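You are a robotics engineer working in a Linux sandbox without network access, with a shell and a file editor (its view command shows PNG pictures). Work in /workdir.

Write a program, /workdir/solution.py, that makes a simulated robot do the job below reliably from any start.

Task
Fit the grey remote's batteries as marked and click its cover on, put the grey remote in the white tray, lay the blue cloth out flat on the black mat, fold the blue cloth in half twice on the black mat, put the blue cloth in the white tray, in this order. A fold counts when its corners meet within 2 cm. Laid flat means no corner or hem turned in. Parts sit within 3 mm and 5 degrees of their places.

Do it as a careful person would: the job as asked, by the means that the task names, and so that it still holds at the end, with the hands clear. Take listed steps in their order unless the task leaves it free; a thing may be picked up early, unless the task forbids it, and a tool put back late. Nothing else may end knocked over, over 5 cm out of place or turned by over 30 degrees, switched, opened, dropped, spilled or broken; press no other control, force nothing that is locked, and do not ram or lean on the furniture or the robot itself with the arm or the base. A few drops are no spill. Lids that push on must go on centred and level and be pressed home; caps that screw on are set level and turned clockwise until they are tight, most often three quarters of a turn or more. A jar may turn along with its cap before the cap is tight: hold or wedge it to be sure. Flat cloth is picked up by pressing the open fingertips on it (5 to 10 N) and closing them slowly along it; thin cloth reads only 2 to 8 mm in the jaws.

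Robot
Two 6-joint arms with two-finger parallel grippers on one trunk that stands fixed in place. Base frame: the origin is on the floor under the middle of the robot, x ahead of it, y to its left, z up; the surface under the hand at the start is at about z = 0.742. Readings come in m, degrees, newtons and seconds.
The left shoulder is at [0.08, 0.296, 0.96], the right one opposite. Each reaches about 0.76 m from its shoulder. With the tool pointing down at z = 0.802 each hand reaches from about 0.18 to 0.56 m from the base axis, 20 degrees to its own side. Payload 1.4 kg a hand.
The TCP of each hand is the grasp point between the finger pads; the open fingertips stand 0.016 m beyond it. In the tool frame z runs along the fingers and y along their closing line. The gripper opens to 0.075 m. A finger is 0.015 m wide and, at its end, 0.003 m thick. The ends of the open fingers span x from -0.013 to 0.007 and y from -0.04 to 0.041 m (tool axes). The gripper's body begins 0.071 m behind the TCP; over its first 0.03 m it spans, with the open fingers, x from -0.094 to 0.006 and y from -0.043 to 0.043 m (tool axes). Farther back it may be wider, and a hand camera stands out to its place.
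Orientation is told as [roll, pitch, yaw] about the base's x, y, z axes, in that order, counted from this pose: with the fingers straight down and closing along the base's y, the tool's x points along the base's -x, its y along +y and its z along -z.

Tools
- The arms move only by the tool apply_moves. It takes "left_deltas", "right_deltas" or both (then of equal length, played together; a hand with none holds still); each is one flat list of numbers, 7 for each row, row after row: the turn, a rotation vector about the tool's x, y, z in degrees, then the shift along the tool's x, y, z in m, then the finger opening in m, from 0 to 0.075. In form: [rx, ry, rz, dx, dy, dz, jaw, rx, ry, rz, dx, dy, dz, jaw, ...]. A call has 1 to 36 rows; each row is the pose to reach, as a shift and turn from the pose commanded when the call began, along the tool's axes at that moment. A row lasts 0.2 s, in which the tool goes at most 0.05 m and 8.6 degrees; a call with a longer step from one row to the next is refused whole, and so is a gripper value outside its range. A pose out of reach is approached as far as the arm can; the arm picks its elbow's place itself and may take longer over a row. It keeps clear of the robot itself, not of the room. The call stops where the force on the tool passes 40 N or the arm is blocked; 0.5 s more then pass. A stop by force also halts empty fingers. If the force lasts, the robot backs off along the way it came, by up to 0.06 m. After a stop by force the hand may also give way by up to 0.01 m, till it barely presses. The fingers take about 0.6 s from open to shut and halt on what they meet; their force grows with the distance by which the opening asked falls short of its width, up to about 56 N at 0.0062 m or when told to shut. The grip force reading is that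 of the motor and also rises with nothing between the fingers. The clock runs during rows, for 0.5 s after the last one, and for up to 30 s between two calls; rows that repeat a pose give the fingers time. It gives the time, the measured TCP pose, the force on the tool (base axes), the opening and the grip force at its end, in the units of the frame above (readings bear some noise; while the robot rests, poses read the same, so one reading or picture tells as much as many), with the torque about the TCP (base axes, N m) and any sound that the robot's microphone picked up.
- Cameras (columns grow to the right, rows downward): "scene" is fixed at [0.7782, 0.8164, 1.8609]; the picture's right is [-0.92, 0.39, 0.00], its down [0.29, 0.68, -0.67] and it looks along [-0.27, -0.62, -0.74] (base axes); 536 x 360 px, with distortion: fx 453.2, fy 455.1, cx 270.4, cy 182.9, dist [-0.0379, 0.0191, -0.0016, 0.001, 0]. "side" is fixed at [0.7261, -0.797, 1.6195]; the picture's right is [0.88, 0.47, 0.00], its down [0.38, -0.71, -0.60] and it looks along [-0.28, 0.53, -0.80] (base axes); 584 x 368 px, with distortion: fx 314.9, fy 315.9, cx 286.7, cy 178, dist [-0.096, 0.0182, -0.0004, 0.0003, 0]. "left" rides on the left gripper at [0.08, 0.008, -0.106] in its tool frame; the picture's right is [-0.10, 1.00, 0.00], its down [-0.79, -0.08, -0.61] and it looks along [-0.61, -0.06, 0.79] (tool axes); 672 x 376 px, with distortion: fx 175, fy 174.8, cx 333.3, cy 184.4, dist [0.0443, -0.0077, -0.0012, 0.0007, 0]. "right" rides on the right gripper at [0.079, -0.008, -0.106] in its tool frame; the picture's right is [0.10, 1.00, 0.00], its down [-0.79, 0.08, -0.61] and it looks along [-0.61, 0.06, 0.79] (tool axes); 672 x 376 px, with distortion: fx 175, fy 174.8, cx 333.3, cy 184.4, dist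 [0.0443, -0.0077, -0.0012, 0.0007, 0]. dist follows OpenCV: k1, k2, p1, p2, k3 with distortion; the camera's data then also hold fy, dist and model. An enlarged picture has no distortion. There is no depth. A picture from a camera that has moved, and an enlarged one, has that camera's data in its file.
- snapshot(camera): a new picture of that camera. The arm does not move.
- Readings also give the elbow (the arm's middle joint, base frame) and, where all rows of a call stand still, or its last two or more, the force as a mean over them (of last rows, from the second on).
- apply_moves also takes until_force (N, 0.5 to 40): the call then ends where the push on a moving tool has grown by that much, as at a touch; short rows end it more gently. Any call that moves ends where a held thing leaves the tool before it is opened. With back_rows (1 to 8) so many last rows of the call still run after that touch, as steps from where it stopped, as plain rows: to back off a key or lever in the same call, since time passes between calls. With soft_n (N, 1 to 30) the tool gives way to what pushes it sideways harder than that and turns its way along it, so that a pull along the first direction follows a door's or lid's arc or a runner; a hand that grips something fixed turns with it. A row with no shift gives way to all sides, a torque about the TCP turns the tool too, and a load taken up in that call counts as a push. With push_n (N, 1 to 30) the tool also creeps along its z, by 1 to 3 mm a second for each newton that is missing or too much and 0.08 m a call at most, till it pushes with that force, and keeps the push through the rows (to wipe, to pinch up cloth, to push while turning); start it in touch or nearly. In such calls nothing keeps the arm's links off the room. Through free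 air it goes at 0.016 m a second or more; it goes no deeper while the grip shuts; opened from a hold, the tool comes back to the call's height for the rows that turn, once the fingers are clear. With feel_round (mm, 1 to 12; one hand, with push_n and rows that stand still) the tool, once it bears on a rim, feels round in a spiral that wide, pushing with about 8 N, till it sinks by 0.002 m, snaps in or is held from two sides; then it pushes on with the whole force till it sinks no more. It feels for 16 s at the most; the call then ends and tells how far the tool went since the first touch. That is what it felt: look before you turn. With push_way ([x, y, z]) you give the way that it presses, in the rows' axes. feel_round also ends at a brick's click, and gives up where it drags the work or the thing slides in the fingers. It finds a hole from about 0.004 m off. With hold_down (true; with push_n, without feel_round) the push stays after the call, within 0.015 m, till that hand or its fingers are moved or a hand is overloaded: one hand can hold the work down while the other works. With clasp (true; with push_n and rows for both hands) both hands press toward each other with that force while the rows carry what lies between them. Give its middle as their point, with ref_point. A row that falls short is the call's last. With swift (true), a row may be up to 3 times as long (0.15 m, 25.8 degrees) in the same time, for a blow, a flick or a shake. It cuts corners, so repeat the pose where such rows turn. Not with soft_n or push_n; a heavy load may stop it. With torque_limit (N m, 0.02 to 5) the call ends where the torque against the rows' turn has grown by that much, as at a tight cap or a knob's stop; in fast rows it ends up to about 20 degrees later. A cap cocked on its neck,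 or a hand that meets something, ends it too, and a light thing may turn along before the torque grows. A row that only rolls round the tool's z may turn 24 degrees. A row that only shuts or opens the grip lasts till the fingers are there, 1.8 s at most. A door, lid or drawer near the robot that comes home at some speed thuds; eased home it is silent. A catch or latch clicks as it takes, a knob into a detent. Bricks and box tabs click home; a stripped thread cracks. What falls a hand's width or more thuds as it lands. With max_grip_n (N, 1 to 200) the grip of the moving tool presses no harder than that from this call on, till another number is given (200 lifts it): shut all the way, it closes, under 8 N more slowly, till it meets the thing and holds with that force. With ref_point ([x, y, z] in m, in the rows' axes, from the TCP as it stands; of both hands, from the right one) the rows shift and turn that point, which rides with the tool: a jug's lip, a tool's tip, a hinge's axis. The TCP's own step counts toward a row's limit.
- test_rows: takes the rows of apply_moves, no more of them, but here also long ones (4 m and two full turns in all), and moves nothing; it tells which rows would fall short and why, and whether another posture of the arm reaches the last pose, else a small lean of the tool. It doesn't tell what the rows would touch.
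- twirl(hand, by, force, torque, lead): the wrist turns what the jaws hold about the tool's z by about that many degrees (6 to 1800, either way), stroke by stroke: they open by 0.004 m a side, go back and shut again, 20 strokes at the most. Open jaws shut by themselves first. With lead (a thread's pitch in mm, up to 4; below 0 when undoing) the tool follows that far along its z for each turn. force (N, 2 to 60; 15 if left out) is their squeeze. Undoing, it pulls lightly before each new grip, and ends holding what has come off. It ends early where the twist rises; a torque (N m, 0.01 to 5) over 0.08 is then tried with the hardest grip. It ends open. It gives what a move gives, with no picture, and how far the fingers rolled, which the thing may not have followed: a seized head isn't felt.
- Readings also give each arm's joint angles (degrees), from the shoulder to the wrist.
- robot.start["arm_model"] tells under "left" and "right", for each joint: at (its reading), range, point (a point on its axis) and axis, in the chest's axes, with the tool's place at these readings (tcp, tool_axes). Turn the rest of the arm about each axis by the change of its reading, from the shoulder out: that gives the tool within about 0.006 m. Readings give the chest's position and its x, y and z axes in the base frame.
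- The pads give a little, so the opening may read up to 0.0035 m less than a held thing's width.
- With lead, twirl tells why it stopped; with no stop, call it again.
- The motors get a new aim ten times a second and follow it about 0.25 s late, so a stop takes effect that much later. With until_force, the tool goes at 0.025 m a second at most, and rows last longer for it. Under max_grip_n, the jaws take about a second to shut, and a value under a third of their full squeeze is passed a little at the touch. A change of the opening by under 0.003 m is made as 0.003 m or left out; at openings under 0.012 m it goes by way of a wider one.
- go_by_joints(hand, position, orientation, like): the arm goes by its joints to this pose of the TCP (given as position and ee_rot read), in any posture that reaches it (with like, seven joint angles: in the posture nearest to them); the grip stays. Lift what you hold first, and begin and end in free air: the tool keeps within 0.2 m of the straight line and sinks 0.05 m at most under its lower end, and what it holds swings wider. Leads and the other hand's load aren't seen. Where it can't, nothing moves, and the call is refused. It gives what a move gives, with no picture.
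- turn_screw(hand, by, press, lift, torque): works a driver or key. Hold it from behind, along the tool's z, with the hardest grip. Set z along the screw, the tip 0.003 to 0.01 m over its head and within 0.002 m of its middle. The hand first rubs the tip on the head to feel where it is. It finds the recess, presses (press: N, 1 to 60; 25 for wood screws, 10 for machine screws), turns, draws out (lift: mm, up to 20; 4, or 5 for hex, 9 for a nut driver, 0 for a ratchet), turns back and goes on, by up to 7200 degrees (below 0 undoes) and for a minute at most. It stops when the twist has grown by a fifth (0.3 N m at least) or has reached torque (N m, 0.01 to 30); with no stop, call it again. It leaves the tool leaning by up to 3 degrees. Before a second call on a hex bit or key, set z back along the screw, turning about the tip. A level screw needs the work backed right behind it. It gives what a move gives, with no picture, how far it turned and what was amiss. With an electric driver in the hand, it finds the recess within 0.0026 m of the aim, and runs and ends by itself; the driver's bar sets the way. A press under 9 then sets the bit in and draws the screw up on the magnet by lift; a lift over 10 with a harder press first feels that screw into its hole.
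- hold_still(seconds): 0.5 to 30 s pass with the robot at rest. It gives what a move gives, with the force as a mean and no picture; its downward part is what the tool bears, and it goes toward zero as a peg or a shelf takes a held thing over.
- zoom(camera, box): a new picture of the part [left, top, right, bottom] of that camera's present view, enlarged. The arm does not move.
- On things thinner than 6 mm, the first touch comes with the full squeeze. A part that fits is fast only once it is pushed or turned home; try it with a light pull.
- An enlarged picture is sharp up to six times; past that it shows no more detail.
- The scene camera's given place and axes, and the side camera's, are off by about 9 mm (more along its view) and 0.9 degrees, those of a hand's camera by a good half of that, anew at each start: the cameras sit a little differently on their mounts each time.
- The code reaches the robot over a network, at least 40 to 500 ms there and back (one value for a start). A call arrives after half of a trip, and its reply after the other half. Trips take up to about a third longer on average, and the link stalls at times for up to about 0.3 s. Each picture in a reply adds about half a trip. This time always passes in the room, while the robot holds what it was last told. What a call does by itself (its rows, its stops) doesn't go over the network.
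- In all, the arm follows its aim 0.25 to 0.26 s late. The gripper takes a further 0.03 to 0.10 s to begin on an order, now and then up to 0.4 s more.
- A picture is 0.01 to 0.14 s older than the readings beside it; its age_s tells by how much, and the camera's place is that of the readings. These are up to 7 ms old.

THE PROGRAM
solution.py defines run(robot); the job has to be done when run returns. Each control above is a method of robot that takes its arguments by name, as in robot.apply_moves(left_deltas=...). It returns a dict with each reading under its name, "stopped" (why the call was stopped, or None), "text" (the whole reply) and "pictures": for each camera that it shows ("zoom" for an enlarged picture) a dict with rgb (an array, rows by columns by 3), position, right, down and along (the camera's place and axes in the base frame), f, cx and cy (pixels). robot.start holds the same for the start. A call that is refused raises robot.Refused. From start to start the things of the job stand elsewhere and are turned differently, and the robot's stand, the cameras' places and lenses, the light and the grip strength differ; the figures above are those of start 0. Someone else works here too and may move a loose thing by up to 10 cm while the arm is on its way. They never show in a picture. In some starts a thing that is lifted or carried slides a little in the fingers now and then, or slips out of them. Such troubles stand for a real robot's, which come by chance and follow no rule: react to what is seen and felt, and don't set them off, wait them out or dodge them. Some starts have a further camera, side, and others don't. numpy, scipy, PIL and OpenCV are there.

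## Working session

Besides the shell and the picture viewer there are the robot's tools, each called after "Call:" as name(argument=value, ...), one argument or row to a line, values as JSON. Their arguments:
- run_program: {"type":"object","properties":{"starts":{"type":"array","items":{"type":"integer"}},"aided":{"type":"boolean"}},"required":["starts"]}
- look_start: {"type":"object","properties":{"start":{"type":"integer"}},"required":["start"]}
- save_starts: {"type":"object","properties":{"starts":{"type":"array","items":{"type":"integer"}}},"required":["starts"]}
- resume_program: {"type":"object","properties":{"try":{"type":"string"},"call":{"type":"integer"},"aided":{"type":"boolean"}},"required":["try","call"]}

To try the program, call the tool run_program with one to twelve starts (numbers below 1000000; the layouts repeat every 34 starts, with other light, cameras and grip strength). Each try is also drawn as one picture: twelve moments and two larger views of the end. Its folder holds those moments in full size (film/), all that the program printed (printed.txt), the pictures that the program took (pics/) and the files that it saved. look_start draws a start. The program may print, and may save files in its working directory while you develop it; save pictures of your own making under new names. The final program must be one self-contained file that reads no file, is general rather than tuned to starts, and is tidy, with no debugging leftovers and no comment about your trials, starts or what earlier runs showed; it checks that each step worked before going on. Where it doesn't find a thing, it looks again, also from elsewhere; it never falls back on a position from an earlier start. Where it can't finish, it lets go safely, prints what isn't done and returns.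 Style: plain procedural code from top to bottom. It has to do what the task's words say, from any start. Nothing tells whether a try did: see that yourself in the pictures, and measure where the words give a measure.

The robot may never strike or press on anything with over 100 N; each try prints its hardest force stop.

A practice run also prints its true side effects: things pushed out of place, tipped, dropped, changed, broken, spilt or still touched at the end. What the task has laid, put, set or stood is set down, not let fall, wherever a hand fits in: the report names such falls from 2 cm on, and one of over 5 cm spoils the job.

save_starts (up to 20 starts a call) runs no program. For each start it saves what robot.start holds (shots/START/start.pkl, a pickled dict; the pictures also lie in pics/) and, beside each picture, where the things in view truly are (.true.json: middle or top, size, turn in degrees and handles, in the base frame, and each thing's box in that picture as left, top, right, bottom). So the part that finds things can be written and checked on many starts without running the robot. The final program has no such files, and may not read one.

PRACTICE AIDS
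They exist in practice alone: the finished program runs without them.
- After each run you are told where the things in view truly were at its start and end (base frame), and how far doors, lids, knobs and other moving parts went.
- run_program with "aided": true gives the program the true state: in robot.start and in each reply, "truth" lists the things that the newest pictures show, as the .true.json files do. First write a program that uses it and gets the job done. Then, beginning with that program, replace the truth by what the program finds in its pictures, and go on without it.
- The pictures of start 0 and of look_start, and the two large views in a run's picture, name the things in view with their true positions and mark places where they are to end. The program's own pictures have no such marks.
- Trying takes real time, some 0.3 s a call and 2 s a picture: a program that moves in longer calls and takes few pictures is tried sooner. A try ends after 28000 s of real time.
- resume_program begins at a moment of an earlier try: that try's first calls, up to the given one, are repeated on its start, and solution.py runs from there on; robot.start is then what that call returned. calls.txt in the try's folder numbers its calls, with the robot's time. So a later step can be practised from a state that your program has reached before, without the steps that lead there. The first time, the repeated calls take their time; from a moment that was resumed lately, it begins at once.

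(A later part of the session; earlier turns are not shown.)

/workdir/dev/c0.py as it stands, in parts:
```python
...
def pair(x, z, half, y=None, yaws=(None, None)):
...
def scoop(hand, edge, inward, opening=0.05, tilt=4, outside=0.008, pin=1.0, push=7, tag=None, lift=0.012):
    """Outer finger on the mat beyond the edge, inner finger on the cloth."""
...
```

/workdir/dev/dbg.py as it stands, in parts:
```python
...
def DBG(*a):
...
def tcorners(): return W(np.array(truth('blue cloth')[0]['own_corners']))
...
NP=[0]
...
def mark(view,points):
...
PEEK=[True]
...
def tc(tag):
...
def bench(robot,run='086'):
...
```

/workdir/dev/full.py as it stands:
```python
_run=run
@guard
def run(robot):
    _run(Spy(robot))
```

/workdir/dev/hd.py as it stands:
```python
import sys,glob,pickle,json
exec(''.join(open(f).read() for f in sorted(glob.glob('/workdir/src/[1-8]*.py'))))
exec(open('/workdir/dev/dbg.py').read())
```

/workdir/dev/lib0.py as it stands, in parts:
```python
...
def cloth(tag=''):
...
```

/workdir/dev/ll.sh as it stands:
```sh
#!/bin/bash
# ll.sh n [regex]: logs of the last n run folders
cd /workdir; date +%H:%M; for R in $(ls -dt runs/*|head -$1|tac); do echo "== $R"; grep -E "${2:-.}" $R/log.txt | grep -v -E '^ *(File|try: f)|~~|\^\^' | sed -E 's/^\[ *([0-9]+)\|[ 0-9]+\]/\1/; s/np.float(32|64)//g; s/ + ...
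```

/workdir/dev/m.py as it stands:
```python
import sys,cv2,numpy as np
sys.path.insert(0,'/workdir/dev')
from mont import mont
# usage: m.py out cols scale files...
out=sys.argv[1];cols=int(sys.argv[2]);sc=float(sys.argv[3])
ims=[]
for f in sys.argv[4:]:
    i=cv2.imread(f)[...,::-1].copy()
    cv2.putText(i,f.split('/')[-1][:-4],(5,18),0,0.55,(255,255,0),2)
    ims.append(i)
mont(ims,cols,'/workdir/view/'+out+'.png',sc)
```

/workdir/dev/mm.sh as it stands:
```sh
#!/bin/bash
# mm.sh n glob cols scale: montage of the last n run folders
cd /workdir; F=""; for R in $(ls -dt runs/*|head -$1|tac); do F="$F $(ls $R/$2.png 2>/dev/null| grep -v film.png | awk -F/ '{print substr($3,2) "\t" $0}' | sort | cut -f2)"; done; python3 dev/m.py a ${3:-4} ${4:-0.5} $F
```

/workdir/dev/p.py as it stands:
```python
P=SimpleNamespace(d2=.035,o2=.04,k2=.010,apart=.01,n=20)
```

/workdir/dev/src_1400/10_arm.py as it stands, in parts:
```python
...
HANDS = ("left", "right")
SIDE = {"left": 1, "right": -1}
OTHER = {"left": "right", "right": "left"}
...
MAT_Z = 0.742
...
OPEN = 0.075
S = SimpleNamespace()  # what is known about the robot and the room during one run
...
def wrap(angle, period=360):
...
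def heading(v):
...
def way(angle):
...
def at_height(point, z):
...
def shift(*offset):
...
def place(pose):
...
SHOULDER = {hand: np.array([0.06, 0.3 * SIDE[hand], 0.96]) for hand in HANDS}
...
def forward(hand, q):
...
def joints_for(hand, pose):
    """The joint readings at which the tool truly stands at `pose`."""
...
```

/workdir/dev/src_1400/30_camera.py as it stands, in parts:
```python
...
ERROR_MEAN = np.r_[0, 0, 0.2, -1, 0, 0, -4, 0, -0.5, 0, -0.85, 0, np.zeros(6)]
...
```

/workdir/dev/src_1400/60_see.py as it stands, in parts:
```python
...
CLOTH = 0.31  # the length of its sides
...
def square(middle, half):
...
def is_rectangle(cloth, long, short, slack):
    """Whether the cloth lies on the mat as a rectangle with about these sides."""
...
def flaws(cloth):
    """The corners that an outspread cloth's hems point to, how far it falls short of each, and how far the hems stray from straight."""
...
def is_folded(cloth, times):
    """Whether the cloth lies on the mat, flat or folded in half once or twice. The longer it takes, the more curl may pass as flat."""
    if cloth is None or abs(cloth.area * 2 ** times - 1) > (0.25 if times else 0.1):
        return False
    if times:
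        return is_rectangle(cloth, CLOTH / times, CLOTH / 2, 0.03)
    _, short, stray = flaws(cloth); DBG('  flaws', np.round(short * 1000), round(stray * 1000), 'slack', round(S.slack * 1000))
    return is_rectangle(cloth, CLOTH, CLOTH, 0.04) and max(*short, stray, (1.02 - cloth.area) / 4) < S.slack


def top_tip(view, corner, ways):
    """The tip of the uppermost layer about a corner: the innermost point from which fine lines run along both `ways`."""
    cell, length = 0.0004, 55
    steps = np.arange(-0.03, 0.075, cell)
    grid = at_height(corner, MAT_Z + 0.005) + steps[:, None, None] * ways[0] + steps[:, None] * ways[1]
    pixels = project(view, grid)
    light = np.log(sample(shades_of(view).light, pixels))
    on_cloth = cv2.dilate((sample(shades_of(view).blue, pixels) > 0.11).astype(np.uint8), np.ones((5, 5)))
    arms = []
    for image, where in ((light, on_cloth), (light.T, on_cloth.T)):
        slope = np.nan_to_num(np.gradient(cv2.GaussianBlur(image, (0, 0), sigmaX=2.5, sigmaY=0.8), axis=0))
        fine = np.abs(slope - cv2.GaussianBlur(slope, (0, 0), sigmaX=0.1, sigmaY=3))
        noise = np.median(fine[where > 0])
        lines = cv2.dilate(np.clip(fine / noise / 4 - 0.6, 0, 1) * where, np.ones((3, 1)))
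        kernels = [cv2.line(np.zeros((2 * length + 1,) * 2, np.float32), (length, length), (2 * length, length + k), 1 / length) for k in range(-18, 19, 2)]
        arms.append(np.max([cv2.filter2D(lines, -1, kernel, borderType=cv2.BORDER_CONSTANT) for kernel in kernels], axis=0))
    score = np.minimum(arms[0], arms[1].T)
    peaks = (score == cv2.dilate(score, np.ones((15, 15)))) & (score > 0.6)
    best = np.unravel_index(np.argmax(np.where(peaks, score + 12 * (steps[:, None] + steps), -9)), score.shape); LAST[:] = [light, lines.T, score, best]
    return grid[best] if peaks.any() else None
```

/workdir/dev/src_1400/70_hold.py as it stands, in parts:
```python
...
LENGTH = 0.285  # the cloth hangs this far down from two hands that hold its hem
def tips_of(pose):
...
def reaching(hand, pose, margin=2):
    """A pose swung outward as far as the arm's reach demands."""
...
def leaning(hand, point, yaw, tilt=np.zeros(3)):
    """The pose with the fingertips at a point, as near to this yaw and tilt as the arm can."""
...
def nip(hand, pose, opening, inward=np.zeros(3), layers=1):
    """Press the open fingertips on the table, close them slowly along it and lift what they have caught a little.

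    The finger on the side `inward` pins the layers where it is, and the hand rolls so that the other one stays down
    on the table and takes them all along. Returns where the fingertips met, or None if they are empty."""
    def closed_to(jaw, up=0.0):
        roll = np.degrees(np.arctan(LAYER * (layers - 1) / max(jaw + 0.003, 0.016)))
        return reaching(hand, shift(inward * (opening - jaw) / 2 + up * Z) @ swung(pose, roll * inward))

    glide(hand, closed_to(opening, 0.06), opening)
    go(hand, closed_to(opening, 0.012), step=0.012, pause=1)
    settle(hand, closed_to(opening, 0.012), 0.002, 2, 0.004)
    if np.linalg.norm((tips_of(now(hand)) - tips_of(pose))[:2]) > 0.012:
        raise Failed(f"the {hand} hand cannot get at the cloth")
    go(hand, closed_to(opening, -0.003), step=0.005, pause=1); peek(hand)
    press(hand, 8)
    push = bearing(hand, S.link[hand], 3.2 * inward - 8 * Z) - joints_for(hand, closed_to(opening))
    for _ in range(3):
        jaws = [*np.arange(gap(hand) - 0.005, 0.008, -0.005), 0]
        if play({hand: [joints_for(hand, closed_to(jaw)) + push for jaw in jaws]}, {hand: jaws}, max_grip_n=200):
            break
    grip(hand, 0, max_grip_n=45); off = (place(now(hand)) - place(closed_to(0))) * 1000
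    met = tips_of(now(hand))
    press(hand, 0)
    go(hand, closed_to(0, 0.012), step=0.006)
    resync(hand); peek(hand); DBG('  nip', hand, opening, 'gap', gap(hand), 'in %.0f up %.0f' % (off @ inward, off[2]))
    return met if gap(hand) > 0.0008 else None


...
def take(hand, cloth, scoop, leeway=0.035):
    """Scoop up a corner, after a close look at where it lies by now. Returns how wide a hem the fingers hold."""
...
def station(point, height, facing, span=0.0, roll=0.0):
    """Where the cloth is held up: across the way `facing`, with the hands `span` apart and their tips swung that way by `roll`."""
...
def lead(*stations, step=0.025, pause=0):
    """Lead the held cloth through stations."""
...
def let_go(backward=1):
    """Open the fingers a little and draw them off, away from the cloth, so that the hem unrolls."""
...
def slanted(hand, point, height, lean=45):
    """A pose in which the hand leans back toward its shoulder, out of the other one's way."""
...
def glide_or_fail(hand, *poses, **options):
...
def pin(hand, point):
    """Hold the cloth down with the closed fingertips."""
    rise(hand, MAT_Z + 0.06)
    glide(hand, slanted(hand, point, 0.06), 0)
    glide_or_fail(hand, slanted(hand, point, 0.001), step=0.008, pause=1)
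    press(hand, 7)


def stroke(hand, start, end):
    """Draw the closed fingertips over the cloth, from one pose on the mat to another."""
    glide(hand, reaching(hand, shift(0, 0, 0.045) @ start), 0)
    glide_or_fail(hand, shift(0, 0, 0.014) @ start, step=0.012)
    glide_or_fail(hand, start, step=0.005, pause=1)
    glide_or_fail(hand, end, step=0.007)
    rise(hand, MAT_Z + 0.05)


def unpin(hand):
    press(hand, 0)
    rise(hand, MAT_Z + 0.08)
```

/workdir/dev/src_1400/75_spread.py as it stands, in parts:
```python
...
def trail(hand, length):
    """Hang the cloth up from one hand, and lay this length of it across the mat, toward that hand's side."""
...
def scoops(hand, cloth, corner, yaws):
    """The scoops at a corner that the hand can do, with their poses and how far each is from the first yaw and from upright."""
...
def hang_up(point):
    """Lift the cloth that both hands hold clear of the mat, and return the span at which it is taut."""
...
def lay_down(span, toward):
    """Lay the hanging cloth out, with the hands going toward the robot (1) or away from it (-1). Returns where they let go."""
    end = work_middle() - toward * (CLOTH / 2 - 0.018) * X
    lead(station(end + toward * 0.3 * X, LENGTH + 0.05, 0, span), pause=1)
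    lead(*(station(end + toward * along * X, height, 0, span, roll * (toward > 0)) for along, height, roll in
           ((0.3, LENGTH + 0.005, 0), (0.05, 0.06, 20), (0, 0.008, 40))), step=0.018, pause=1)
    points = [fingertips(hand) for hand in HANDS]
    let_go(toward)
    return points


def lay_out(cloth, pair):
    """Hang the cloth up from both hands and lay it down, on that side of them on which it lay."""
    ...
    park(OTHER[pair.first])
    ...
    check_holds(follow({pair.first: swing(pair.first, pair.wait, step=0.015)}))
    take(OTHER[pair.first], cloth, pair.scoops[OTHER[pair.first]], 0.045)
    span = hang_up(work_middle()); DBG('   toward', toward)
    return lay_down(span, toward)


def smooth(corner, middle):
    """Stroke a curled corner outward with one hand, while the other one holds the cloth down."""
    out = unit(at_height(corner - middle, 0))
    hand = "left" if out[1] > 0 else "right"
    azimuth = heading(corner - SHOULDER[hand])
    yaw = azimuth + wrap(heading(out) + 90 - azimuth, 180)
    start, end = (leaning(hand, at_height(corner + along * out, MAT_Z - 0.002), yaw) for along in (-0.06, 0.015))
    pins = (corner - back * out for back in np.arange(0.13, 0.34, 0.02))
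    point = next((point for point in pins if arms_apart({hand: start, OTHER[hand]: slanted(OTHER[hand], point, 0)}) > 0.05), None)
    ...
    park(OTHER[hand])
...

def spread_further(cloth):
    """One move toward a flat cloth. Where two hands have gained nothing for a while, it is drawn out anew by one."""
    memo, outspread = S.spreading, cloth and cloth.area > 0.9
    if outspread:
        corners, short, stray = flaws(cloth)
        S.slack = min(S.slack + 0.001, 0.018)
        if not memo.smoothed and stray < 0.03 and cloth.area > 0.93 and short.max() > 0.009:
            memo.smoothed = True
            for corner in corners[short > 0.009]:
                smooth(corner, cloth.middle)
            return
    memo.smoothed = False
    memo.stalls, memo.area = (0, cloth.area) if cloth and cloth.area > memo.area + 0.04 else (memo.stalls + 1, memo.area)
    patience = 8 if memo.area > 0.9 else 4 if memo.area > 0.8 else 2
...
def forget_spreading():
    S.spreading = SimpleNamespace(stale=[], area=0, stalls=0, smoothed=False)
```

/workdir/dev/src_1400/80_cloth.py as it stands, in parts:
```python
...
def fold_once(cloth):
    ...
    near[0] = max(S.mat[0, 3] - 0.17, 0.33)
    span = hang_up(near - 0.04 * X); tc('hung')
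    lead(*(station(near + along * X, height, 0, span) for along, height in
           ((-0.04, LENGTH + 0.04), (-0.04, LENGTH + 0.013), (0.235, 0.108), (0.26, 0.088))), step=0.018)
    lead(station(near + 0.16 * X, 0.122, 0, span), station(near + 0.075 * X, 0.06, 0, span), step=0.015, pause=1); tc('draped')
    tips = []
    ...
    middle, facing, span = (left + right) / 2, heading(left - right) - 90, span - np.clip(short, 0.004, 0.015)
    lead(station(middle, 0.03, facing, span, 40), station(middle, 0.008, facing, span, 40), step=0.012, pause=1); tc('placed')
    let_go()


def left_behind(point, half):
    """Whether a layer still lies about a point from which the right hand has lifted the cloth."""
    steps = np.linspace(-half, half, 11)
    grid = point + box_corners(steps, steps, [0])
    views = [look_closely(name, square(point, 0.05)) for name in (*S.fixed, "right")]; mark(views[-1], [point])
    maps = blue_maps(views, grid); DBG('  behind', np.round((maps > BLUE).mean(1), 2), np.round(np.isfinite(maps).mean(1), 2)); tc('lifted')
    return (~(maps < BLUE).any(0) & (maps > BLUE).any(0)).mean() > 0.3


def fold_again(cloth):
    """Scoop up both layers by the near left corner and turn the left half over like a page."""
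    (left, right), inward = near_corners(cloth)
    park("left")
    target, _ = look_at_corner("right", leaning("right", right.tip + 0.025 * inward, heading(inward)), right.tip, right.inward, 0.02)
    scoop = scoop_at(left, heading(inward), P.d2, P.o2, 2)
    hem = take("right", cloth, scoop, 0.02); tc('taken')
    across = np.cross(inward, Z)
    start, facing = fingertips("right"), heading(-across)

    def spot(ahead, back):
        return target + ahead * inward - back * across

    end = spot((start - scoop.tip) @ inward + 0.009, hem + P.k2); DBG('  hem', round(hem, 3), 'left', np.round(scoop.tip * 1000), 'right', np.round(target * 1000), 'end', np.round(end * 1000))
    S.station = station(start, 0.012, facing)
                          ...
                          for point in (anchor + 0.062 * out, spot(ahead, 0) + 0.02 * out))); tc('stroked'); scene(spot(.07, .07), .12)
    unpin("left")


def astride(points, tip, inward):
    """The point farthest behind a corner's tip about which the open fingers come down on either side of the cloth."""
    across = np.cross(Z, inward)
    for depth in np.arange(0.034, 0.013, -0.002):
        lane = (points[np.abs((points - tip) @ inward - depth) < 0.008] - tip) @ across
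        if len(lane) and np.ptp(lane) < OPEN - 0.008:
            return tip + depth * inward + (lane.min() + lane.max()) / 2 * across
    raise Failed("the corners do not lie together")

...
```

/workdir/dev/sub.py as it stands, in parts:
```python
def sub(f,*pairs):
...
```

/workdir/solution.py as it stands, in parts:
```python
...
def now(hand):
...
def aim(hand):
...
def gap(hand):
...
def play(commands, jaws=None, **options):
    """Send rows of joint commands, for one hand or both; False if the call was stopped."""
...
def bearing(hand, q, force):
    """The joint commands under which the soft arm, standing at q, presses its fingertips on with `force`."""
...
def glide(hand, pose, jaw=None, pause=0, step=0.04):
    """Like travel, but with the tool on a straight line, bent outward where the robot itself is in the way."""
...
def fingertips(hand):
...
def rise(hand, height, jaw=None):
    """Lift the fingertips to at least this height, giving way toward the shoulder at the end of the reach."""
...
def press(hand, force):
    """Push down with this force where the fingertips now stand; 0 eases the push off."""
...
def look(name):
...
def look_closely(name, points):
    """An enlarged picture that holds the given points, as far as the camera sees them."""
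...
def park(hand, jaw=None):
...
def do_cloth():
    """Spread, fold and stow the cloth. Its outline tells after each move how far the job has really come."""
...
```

```bash
cd /workdir/dev; cat > e1.py <<'E'
from sub import sub
sub('../src/70_hold.py',
'''    push = bearing(hand, S.link[hand], 3.2 * inward - 8 * Z) - joints_for(hand, closed_to(opening))
    for _ in range(3):
        jaws = [*np.arange(gap(hand) - 0.005, 0.008, -0.005), 0]
        if play({hand: [joints_for(hand, closed_to(jaw)) + push for jaw in jaws]}, {hand: jaws}, max_grip_n=200):
            break
''','''    start, bias = S.link[hand].copy(), 4.5; drifts = []
    origin = place(now(hand)) - place(closed_to(opening))
    for jaw in (*np.arange(opening - 0.006, 0.011, -0.006), 0.004, 0):
        push = bearing(hand, start, bias * inward - 8 * Z) - joints_for(hand, closed_to(opening))
        play({hand: [joints_for(hand, closed_to(jaw)) + push]}, {hand: jaw}, max_grip_n=200)
        drift = (place(now(hand)) - origin - place(closed_to(gap(hand)))) @ inward; drifts.append(round(drift * 1000, 1))
        bias = np.clip(4.5 - 600 * drift, 2, 8)
''',
"""'in %.0f up %.0f' % (off @ inward, off[2]))""","""'in %.0f up %.0f' % (off @ inward, off[2]), drifts)""",
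'''    glide_or_fail(hand, slanted(hand, point, 0.001), step=0.008, pause=1)
    press(hand, 7)
''','''    glide_or_fail(hand, slanted(hand, point, 0.001), step=0.008, pause=1)
    press(hand, 14)
''',
'''def stroke(hand, start, end):
    """Draw the closed fingertips over the cloth, from one pose on the mat to another."""
    glide(hand, reaching(hand, shift(0, 0, 0.045) @ start), 0)
    glide_or_fail(hand, shift(0, 0, 0.014) @ start, step=0.012)
    glide_or_fail(hand, start, step=0.005, pause=1)
    glide_or_fail(hand, end, step=0.007)
    rise(hand, MAT_Z + 0.05)


def unpin(hand):
    press(hand, 0)
    rise(hand, MAT_Z + 0.08)
''','''def unpin(hand, height=0.08):
    press(hand, 0)
    rise(hand, MAT_Z + height)


def stroking(hand, point, along):
    """The pose in which the closed fingertips bear lightly on a point, broadside to the way `along`."""
    azimuth = heading(point - SHOULDER[hand])
    return leaning(hand, at_height(point, MAT_Z - 0.002), azimuth + wrap(heading(along) + 90 - azimuth, 180))


def touch_down(hand, pose):
    glide(hand, reaching(hand, shift(0, 0, 0.045) @ pose), 0)
    glide_or_fail(hand, shift(0, 0, 0.014) @ pose, step=0.012)
    glide_or_fail(hand, pose, step=0.005, pause=1)


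def stroke(hand, start, end):
    """Draw the closed fingertips over the cloth, from one pose on the mat to another."""
    touch_down(hand, start)
    glide_or_fail(hand, end, step=0.007)
    rise(hand, MAT_Z + 0.05)


def slide_top(hand, point, by):
    """Take the uppermost layer along under the closed fingertips."""
    touch_down(hand, stroking(hand, point, by))
    goal = tips_of(now(hand)) + by
    for _ in range(3):
        rest_of_way = at_height(goal - tips_of(now(hand)), 0)
        if np.linalg.norm(rest_of_way) < 0.0015:
            break
        glide_or_fail(hand, shift(rest_of_way) @ aim(hand), step=0.003, pause=1)
    DBG('  slid', hand, np.round(by[:2] * 1000), 'rest', np.round((goal - tips_of(now(hand)))[:2] * 1000))
    unpin(hand, 0.05); tc('slid')


def see_top(hand, corner, ways):
    """Look for the uppermost layer's tip at a corner whose hems run the two `ways`, the first away from the robot."""
    rise(hand, MAT_Z + 0.05)
    glide(hand, leaning(hand, at_height(corner + 0.05 * ways[0], MAT_Z + 0.05), heading(ways[0])), OPEN, pause=2)
    view = look_closely(hand, square(corner + 0.018 * (ways[0] + ways[1]), 0.04))
    tip = top_tip(view, corner, ways); keep_top(view, corner, ways, tip)
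    return tip
''')
sub('../src/60_see.py',
'''    return grid[best] if peaks.any() else None''','''    return grid[best] - 0.0015 * (ways[0] + ways[1]) if peaks.any() else None''',
'''    if cloth is None or abs(cloth.area * 2 ** times - 1) > (0.25 if times else 0.1):
        return False
''','''    if cloth is None or abs(cloth.area * 2 ** times - 1) > (0.25 if times else 0.12):
        return False
''',
'''    _, short, stray = flaws(cloth); DBG('  flaws', np.round(short * 1000), round(stray * 1000), 'slack', round(S.slack * 1000))
    return is_rectangle(cloth, CLOTH, CLOTH, 0.04) and max(*short, stray, (1.02 - cloth.area) / 4) < S.slack
''','''    corners, short, stray = flaws(cloth)
    sides = np.linalg.norm(corners - np.roll(corners, 1, 0), axis=1); DBG('  flaws', np.round(short * 1000), round(stray * 1000), 'sides', np.round(sides * 1000), 'slack', round(S.slack * 1000))
    return is_rectangle(cloth, CLOTH, CLOTH, 0.04) and max(*short, stray, 0.75 * np.ptp(sides)) < S.slack
''')
sub('../src/75_spread.py',
'''    lead(station(end + toward * 0.3 * X, LENGTH + 0.05, 0, span), pause=1)
    lead(*(station(end + toward * along * X, height, 0, span, roll * (toward > 0)) for along, height, roll in
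           ((0.3, LENGTH + 0.005, 0), (0.05, 0.06, 20), (0, 0.008, 40))), step=0.018, pause=1)
''','''    lead(station(end + toward * 0.345 * X, LENGTH + 0.05, 0, span), pause=1)
    lead(*(station(end + toward * along * X, height, 0, span, roll * (toward > 0)) for along, height, roll in
           ((0.345, LENGTH + 0.013, 0), (0.3, 0.25, 0), (0.2, 0.24, 0), (0.12, 0.18, 0), (0.04, 0.06, 20), (0, 0.008, 40))), step=0.018, pause=1)
''',
'''    take(OTHER[pair.first], cloth, pair.scoops[OTHER[pair.first]], 0.045)
''','''    try:
        take(OTHER[pair.first], cloth, pair.scoops[OTHER[pair.first]], 0.045)
    except Failed as trouble:
        if cloth.area > 0.7:
            raise
        print(f"{trouble}; drawing the cloth out with one hand"); DBG('MISHAP', trouble)
        rise(OTHER[pair.first], 0.9)
        park(OTHER[pair.first])
        trail(pair.first, 0.34)
        return []
''',
'''    azimuth = heading(corner - SHOULDER[hand])
    yaw = azimuth + wrap(heading(out) + 90 - azimuth, 180)
    start, end = (leaning(hand, at_height(corner + along * out, MAT_Z - 0.002), yaw) for along in (-0.06, 0.015))
''','''    start = stroking(hand, corner - 0.06 * out, out)
    end = leaning(hand, tips_of(start) + 0.075 * out, heading(-start[:3, 0]))
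''',
'''    memo, outspread = S.spreading, cloth and cloth.area > 0.9
    if outspread:
        corners, short, stray = flaws(cloth)
        S.slack = min(S.slack + 0.001, 0.018)
        if not memo.smoothed and stray < 0.03 and cloth.area > 0.93 and short.max() > 0.009:
            memo.smoothed = True
            for corner in corners[short > 0.009]:
                smooth(corner, cloth.middle)
            return
    memo.smoothed = False
''','''    memo, outspread = S.spreading, cloth and cloth.area > 0.88
    if outspread:
        corners, short, stray = flaws(cloth)
        S.slack = min(S.slack + 0.0005, 0.016)
        curl = np.maximum(short - 0.008, 0).sum()
        if stray < 0.03 and 0 < curl < memo.curl - 0.004:
            memo.curl = curl
            for corner in corners[short > 0.008]:
                smooth(corner, cloth.middle)
            return
    memo.curl = 1
''',
'smoothed=False','curl=1')
sub('../src/80_cloth.py',
'''    span = hang_up(near - 0.04 * X); tc('hung')
    lead(*(station(near + along * X, height, 0, span) for along, height in
           ((-0.04, LENGTH + 0.04), (-0.04, LENGTH + 0.013), (0.235, 0.108), (0.26, 0.088))), step=0.018)
''','''    span = hang_up(near - 0.04 * X); tc('hung')
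    lead(*(station(near + along * X, height, 0, span) for along, height in
           ((-0.075, LENGTH + 0.04), (-0.075, LENGTH + 0.013), (-0.03, 0.25), (0.08, 0.24), (0.16, 0.18), (0.235, 0.108), (0.26, 0.088))), step=0.018)
''',
'''pause=1); tc('placed')
    let_go()

''','''pause=1); tc('placed')
    let_go(); tc('off')
    square_up(dict(zip(HANDS, tips)), facing)


def square_up(bottom, facing):
    """Iron the upper corners of the once folded cloth, and slide them till they lie on the lower ones."""
    ways = {hand: (way(facing), way(facing - 90 * SIDE[hand])) for hand in HANDS}
    for hand in HANDS:
        smooth(bottom[hand], bottom[hand] + 0.15 * way(facing - 57 * SIDE[hand]))
    for rounds in range(3):
        misses = {}
        for hand in HANDS:
            tip = see_top(hand, bottom[hand], ways[hand])
            misses[hand] = np.zeros(2) if tip is None else np.dot(ways[hand], tip - bottom[hand]) - [0.002, 0.001]
        DBG('  misses', {hand: np.round(miss * 1000).tolist() for hand, miss in misses.items()})
        worst = max(np.abs(miss).max() for miss in misses.values())
        if worst < 0.005 or rounds == 2:
            return worst
        for hand in sorted(HANDS, key=lambda hand: -misses[hand][1]):
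            by = -np.maximum(misses[hand], [-1, 0]) @ ways[hand]
            if np.linalg.norm(by) > 0.004:
                slide_top(hand, bottom[hand] + (np.maximum(misses[hand], 0) + 0.026) @ ways[hand], by)

''',
"(start - scoop.tip) @ inward + 0.009,","(start - scoop.tip) @ inward + P.x2,",
'''    unpin("left")

''','''    unpin("left")
    park("left")
    ways = inward, -across
    for rounds in range(3):
        tip = see_top("right", target, ways)
        miss = np.zeros(2) if tip is None else np.dot(ways, tip - target) - 0.004; DBG('  miss', np.round(miss * 1000))
        if np.abs(miss).max() < 0.005 or rounds == 2:
            break
        slide_top("right", target + (np.maximum(miss, 0) + 0.028) @ ways, -miss @ ways)

''')
E
python3 e1.py; cat >> dbg.py <<'E'
def keep_top(view,corner,ways,tip):
    t=None
    if S.robot.truth:
        look('scene');t=tcorners()
        DBG('   top',None if tip is None else np.round(np.dot(ways,tip-corner)*1000),'true',[np.round(np.r_[np.dot(ways,p-corner),p[2]-MAT_Z]*1000).astype(int).tolist() for p in t if np.linalg.norm(p-corner)<.08])
    mark(view,[corner+.003*Z,None,tip]);n='h%03d'%NP[0]
    pickle.dump(SimpleNamespace(**{k:v for k,v in view.__dict__.items() if k!='shades'}),open(n+'.view','wb'));pickle.dump((t,corner,ways),open(n+'.tc','wb'))
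E
echo "P=SimpleNamespace(d2=.035,o2=.04,k2=.010,x2=.002,apart=.01,n=26)" > p.py
cat > x.py <<'E'
@guard
def run(robot):
    bench(robot);PEEK[0]=True
    do_cloth()
E
cd ..; grep -n "def tool" -A5 src/10_arm.py; dev/b.sh src/[1-9]*.py dev/dbg.py dev/p.py dev/x.py; tail -5 solution.py
```

```text
112:def tool(point, yaw=0.0, lean=0.0, towards=None):
113-    """Tool pose with the fingers down, their tips swung by `lean` in the direction `towards`."""
114-    axis = np.cross(way(yaw if towards is None else towards), Z)
115-    return shift(point) @ twist(axis * lean) @ turn(2, yaw) @ turn(1, 180)
116-
117-
P=SimpleNamespace(d2=.035,o2=.04,k2=.010,x2=.002,apart=.01,n=26)
@guard
def run(robot):
    bench(robot);PEEK[0]=True
    do_cloth()
```

Call:
resume_program(
  try="086_start22",
  call=474,
  aided=true,
)

```text
start 22: the program ran to its end; ended at 1319 s after 312 calls; force stops 0; side effects: none; picture: runs/105_start22/film.png
truly, at the start (base frame, m): grey remote middle [0.497, 0.28, 0.751], turned -86.0 degrees; red battery middle [0.534, 0.415, 0.747], turned 0.0 degrees; red battery middle [0.373, 0.279, 0.755], turned -83.0 degrees; battery cover middle [0.367, 0.191, 0.746], turned -168.0 degrees; white tray top [0.51, -0.47, 0.744], turned -105.0 degrees; blue cloth middle [0.651, 0.352, 0.758], its own corners [[0.517, 0.35, 0.741], [0.598, 0.25, 0.741], [0.726, 0.361, 0.741], [0.595, 0.432, 0.749]], 30% lying open; black mat top [0.536, -0.08, 0.742], turned -90.0 degrees; battery rest middle [0.353, 0.277, 0.745], turned -83.0 degrees
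truly, at the end (base frame, m): grey remote middle [0.406, -0.445, 0.755], turned 75.0 degrees; red battery middle [0.387, -0.483, 0.756], turned 76.0 degrees; red battery middle [0.404, -0.488, 0.756], turned 76.0 degrees; battery cover middle [0.395, -0.485, 0.761], turned 76.0 degrees; white tray top [0.511, -0.472, 0.744], turned -104.0 degrees; blue cloth middle [0.541, -0.492, 0.756], its own corners [[0.468, -0.554, 0.75], [0.467, -0.548, 0.749], [0.456, -0.541, 0.745], [0.456, -0.549, 0.745]], 22% lying open; black mat top [0.536, -0.08, 0.742], turned -90.0 degrees; white tray middle [0.511, -0.472, 0.752], turned -104.0 degrees; battery rest middle [0.352, 0.277, 0.745], turned -83.0 degrees; round lens middle [0.436, -0.755, 0.758], turned -90.0 degrees; round lens middle [0.386, -0.755, 0.758], turned -90.0 degrees; round lens middle [0.436, -0.795, 0.758], turned -90.0 degrees; round lens middle [0.386, -0.795, 0.758], turned -90.0 degrees; round lens middle [0.436, -0.835, 0.758], turned -90.0 degrees; round lens middle [0.386, -0.835, 0.758], turned -90.0 degrees; small white reflector middle [0.576, -0.845, 0.749], turned -90.0 degrees
```

```bash
cd /workdir; T=150 W=220 dev/ll.sh 1
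```

```text
14:18
== runs/105_start22
842 SURVEY 1 area 1.00 [(0,95,4),(1,86,5),(2,86,2),(3,96,5)]
842 now [[325,86,2],[333,-211,14],[643,-220,9],[631,84,5]] open 0.96 top 16 d [297,304,306,310,419,442]
842 flaws [-4. 5. 9. 3.] 8 sides [304. 304. 316. 307.] slack 9
842 rect [306. 303. 301. 303.] fill 1.05 box [ 2. 17. 9. 17.]
856 >> 13 blocked
856 STOP stopped in row 5 (left hand): the arm was blocked; the commanded pose is now the measured one [([0.4891,-0.0844,0.7696],[-1.6,1,3.3],[0.04,0.08,0.01],[41.8,52.7,0,88.9,-9,90.4,2.6],array([42.,53.,89.,-8.,90.,3.]
872 smoothed [[326,86,1],[343,-217,13],[649,-223,10],[633,80,2]] open 0.96 top 14 d [304,304,306,307,415,448]
877 SURVEY 2 area 0.99 [(0,79,5),(1,83,6),(2,88,2),(3,101,5)]
877 now [[326,86,1],[343,-217,13],[649,-223,10],[633,80,2]] open 0.96 top 14 d [304,304,306,307,415,448]
877 flaws [-2. 7. 2. 4.] 6 sides [304. 307. 310. 303.] slack 10
877 rect [303. 299. 302. 303.] fill 1.05 box [ 3. 22. 4. 20.]
877 STATE fold0_29 call 29
905 nip left 0.04 gap 0.0021 in 0 up -4 [(0.7),(0.4),(2),(1.9),(2.8),(2)]
928 nip right 0.04 gap 0.0021 in -1 up -2 [(0.9),(1.5),(2.6),(3.2),(1.2),(2.3)]
928 taken [[358,78,43],[371,-196,43],[649,-223,10],[633,80,2]] open 0.9 top 43 d [274,278,281,304,382,421]
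936 span 0.261
936 hung [[315,91,354],[319,-199,363],[307,-225,53],[332,77,57]] open 0.08 top 363 d [290,298,303,311,412,436]
948 draped [[440,86,87],[439,-196,88],[354,-225,1],[365,82,13]] open 0.51 top 88 d [105,125,282,298,307,334]
948 bottom [[366,82],[357,-223]] [0.032 0.031]
953 placed [[383,73,26],[370,-208,33],[353,-226,1],[364,82,13]] open 0.48 top 33 d [25,40,281,291,301,308]
962 off [[352,72,14],[355,-224,14],[353,-226,1],[365,82,13]] open 0.5 top 18 d [13,16,296,298,306,308]
979 >> 85 blocked
979 STOP stopped in row 5 (right hand): the arm was blocked; the commanded pose is now the measured one [([0.3987,0.0174,0.8342],[0.2,0.2,0.4],[0,0.01,-0.01],[34.4,44.8,0,75.8,57.4,89.4,67],array([34.,45.,76.,57.,89.,67.
994 smoothed [[344,81,10],[357,-222,15],[353,-226,1],[359,89,5]] open 0.51 top 17 d [15,18,303,307,311,315]
1009 >> 100 blocked
1009 STOP stopped in row 5 (left hand): the arm was blocked; the commanded pose is now the measured one [([0.4666,-0.0595,0.7695],[-1.3,-0.4,3.5],[0.06,0.08,0.02],[41.4,47.1,0,101.3,-16.6,90.4,2.7],array([ 41.,47.,101.,-
1025 smoothed [[339,73,9],[356,-232,13],[354,-226,1],[361,87,9]] open 0.5 top 16 d [14,26,300,306,313,319]
1030 top [-26. 11.] true [[-27,10,9],[-5,-5,9]]
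1033 top [ 1. -7.] true [[-1,-9,13],[-3,-3,1]]
1033 misses {'left': [-28,10],'right': [-1,-8]}
1046 slid left [28. 9.] rest [-0. 0.]
1049 slid [[340,73,9],[356,-232,13],[354,-226,1],[360,88,9]] open 0.51 top 16 d [14,25,299,305,314,320]
1053 top [-24. 10.] true [[-26,10,9],[-6,-6,9]]
1055 top [ 3. -7.] true [[-1,-9,13],[-3,-3,1]]
1055 misses {'left': [-26,9],'right': [1,-8]}
1068 slid left [27. 8.] rest [-0. -0.]
1071 slid [[364,85,10],[357,-226,14],[354,-226,1],[362,87,9]] open 0.51 top 14 d [3,13,311,311,313,313]
1075 top [-2. -4.] true [[-2,-3,10],[-4,-5,9]]
1077 top [ 1. -1.] true [[0,-3,14],[-3,-3,1]]
1077 misses {'left': [-4,-5],'right': [-1,-2]}
1081 SURVEY 17 area 0.52 [(0,90,3),(1,95,3),(2,90,5),(3,102,1)]
1081 now [[364,85,10],[357,-226,14],[354,-226,1],[362,87,9]] open 0.51 top 14 d [3,13,311,311,313,313]
1081 rect [311. 145. 311. 151.] fill 1.09 box [9. 6. 8. 7.]
1081 STATE fold1_150 call 150
1107 >> 166 left tool
1116 nip right 0.04 gap 0.0026 in 5 up -2 [(3.3),(5.7),(4.7),(5.5),(4.2),(4.8)]
1116 taken [[365,58,28],[357,-225,14],[354,-226,1],[365,59,24]] open 0.49 top 34 d [4,13,283,284,285,286]
1116 hem 0.036 left [364. 86. 744.] right [ 357. -224. 744.] end [ 384. -179. 744.]
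1120 behind [0. 0. 0.] [1. 0. 1.]
1120 lifted [[363,-21,108],[357,-225,14],[354,-226,1],[363,-16,107]] open 0.37 top 113 d [5,13,225,229,231,235]
1127 placed [[360,-185,30],[357,-226,14],[354,-226,1],[360,-181,28]] open 0.26 top 37 d [4,13,44,47,51,53]
1127 apart [121,91,45,33,23,17,5,-8,-16,-14,-7] [72,72,64,58,51,44,37,27,15,7,6]
1137 swept [[359,-185,30],[357,-226,14],[354,-226,1],[360,-181,28]] open 0.25 top 35 d [5,13,44,47,50,53]
1144 >> 190 blocked
1144 STOP stopped in row 5 (left hand): the arm was blocked; the commanded pose is now the measured one [([0.4058,-0.1181,0.7718],[-1.3,1,2.8],[0.1,0,0.04],[50.3,46.8,0,101.6,-16.8,90.5,2.8],array([ 50.,47.,101.,-16.,90.
1147 pinned [[359,-184,30],[357,-226,14],[354,-226,1],[359,-181,28]] open 0.26 top 36 d [4,13,45,47,51,53]
1151 off [[370,-228,10],[357,-226,14],[353,-226,1],[369,-210,11]] open 0.26 top 36 d [14,14,18,19,20,25]
1162 stroked [[360,-232,6],[354,-229,6],[354,-226,1],[343,-217,6]] open 0.26 top 28 d [6,7,10,15,16,23]
1172 stroked [[369,-235,8],[363,-232,7],[353,-226,1],[357,-223,8]] open 0.26 top 24 d [7,9,11,13,17,20]
1183 stroked [[369,-236,5],[363,-233,5],[353,-226,1],[356,-235,7]] open 0.25 top 24 d [7,8,11,13,13,19]
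1196 top [ 3. -9.] true [[13,-12,5],[7,-9,5],[-3,-2,1],[-1,-10,7]]
1196 miss [ -1. -13.]
1206 slid right [ 1. 13.] rest [ 1. -0.]
1209 slid [[367,-230,6],[363,-229,5],[353,-226,1],[354,-224,4]] open 0.26 top 25 d [4,4,10,11,14,15]
1211 top [-2. 1.] true [[11,-6,6],[7,-5,5],[-3,-2,1],[-2,0,4]]
1211 miss [-6. -3.]
1222 slid right [6. 3.] rest [ 0. -1.]
1225 slid [[367,-231,8],[363,-228,7],[353,-226,1],[356,-225,7]] open 0.26 top 25 d [5,7,8,12,13,16]
1230 top [1. 2.] true [[11,-7,8],[7,-4,7],[-3,-2,1],[0,-1,7]]
1230 miss [-3. -2.]
1234 SURVEY 32 area 0.25 [(0,90,1),(1,93,2),(2,95,3),(3,89,4)]
1234 now [[367,-231,8],[363,-228,7],[353,-226,1],[356,-225,7]] open 0.26 top 25 d [5,7,8,12,13,16]
1234 rect [149. 144. 152. 145.] fill 1.09 box [9. 8. 3. 8.]
1234 STATE fold2_255 call 255
1260 >> 272 left tool
1264 >> 274 left tool
1273 nip right 0.075 gap 0.0044 in 0 up -3 [(0),(0),(0),(0),(0),(0),(0),(0),(0),(0),(0),(0)]
1273 taken [[370,-215,45],[371,-214,40],[362,-218,30],[365,-215,41]] open 0.21 top 53 d [5,6,6,12,14,17]
1273 depth 22
1276 behind [1. 0. 0.] [1. 1. 1.]
1276 lifted [[400,-184,120],[400,-183,115],[391,-187,104],[394,-183,116]] open 0.15 top 127 d [5,6,7,13,15,19]
1284 tray [ 0.5082 -0.4643 0.7402] 165.7608800751039 0.6923076923076923
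1293 placed [[460,-517,42],[456,-519,30],[452,-519,28],[456,-517,39]] open 0.18 top 51 d [4,5,9,12,13,16]
1301 off [[455,-528,18],[455,-522,12],[445,-513,3],[449,-518,13]] open 0.21 top 43 d [7,8,12,13,16,23]
1313 splayed [[465,-546,8],[464,-540,7],[453,-533,3],[453,-541,3]] open 0.22 top 39 d [6,8,12,14,14,18]
1316 in tray [113. 90.] 0.2
```

```bash
cd /workdir; grep -E "SURVEY|in tray" runs/105_start22/log.txt | cut -c1-40; cat > dev/t13.py <<'E'
exec(open('/workdir/dev/hd.py').read())
S.errors={h:ERROR_MEAN.copy() for h in HANDS}
for h,p in(('left',(.5,-.085)),('left',(.42,-.13)),('right',(.42,-.02)),('left',(.6,-.1)),('right',(.36,.0))):
  for lean in (45,30):
    pose=slanted(h,np.array([*p,0]),0,lean);q=joints_for(h,pose)
    print(h,p,lean,[(f,round(np.linalg.norm(place(forward(h,bearing(h,q,-f*Z)))-place(forward(h,q)))*1000),round(np.abs(bearing(h,q,-f*Z)-q).max())) for f in(7,10,14)])
E
OMP_NUM_THREADS=1 python3 dev/t13.py; grep -h "was blocked" runs/10[15]*/log.txt | cut -c1-150 | head -20; dev/mm.sh 1 'm0*' 6 0.4
```

```text
[  842|1054] SURVEY 1 area 1.00 [(0, 95,
[  877|1086] SURVEY 2 area 0.99 [(0, 79,
[ 1081|1348] SURVEY 17 area 0.52 [(0, 90
[ 1234|1604] SURVEY 32 area 0.25 [(0, 90
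[ 1316|1808]   in tray [113.  90.] 0.2
left (0.5, -0.085) 45 [(7, 84, 6), (10, 111, 8), (14, 147, 12)]
left (0.5, -0.085) 30 [(7, 71, 4), (10, 93, 6), (14, 121, 7)]
left (0.42, -0.13) 45 [(7, 80, 6), (10, 106, 8), (14, 141, 12)]
left (0.42, -0.13) 30 [(7, 68, 4), (10, 89, 5), (14, 116, 7)]
right (0.42, -0.02) 45 [(7, 66, 6), (10, 88, 8), (14, 117, 12)]
right (0.42, -0.02) 30 [(7, 54, 3), (10, 71, 5), (14, 94, 7)]
left (0.6, -0.1) 45 [(7, 98, 6), (10, 129, 8), (14, 169, 12)]
left (0.6, -0.1) 30 [(7, 97, 6), (10, 128, 8), (14, 168, 12)]
right (0.36, 0.0) 45 [(7, 62, 6), (10, 83, 8), (14, 111, 12)]
right (0.36, 0.0) 30 [(7, 50, 3), (10, 67, 5), (14, 88, 7)]
[  856|1064]    STOP stopped in row 5 (left hand): the arm was blocked; the commanded pose is now the measured one [([0.4891, -0.0844, 0.7696], [-1.6,
[  979|1240]    STOP stopped in row 5 (right hand): the arm was blocked; the commanded pose is now the measured one [([0.3987, 0.0174, 0.8342], [0.2, 
[ 1009|1276]    STOP stopped in row 5 (left hand): the arm was blocked; the commanded pose is now the measured one [([0.4666, -0.0595, 0.7695], [-1.3,
[ 1144|1459]    STOP stopped in row 5 (left hand): the arm was blocked; the commanded pose is now the measured one [([0.4058, -0.1181, 0.7718], [-1.3,
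```

View /workdir/view/a.png

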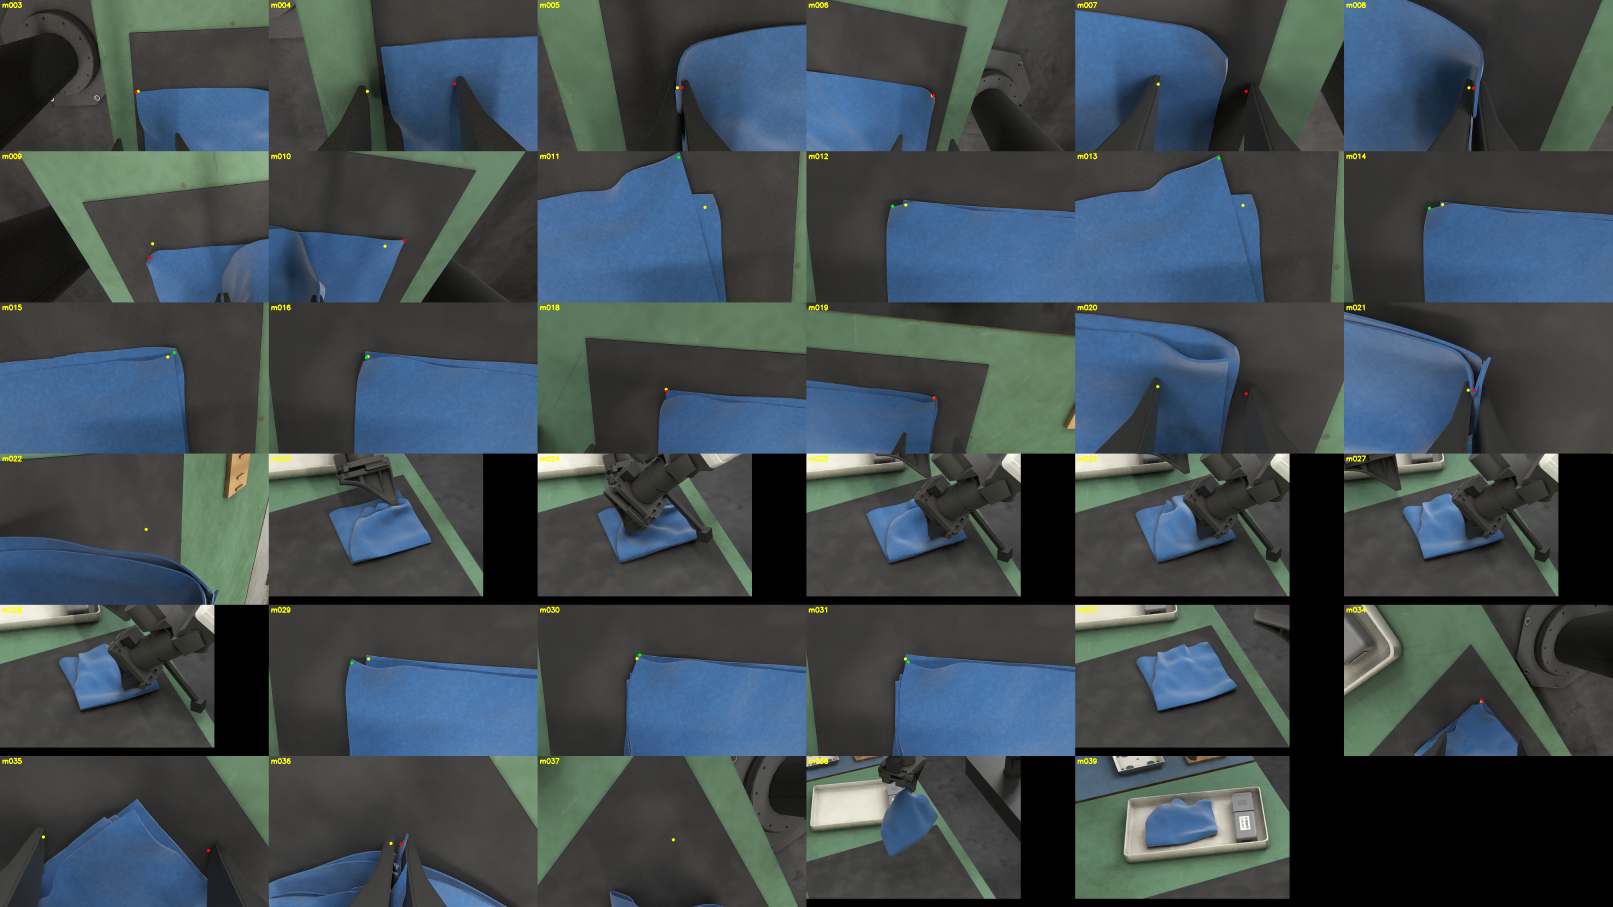

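```bash
cd /workdir/dev; cat > e1.py <<'E'
from sub import sub
sub('../src/70_hold.py',
'''    press(hand, 14)
''','''    if not press(hand, 10):
        press(hand, 7)
''',
'''def stroking(hand, point, along):''','''def stroking(hand, point, along, depth=0.003):''',
'''at_height(point, MAT_Z - 0.002), azimuth''','''at_height(point, MAT_Z - depth), azimuth''',
'''    glide_or_fail(hand, shift(0, 0, 0.014) @ pose, step=0.012)
''','''    glide_or_fail(hand, shift(0, 0, 0.017) @ pose, step=0.012)
''',
'''stroking(hand, point, by))''','''stroking(hand, point, by, 0.007))''')
E
python3 e1.py; cd ..; dev/b.sh src/[1-9]*.py dev/dbg.py dev/p.py dev/full.py
```

```text
(no output)
```

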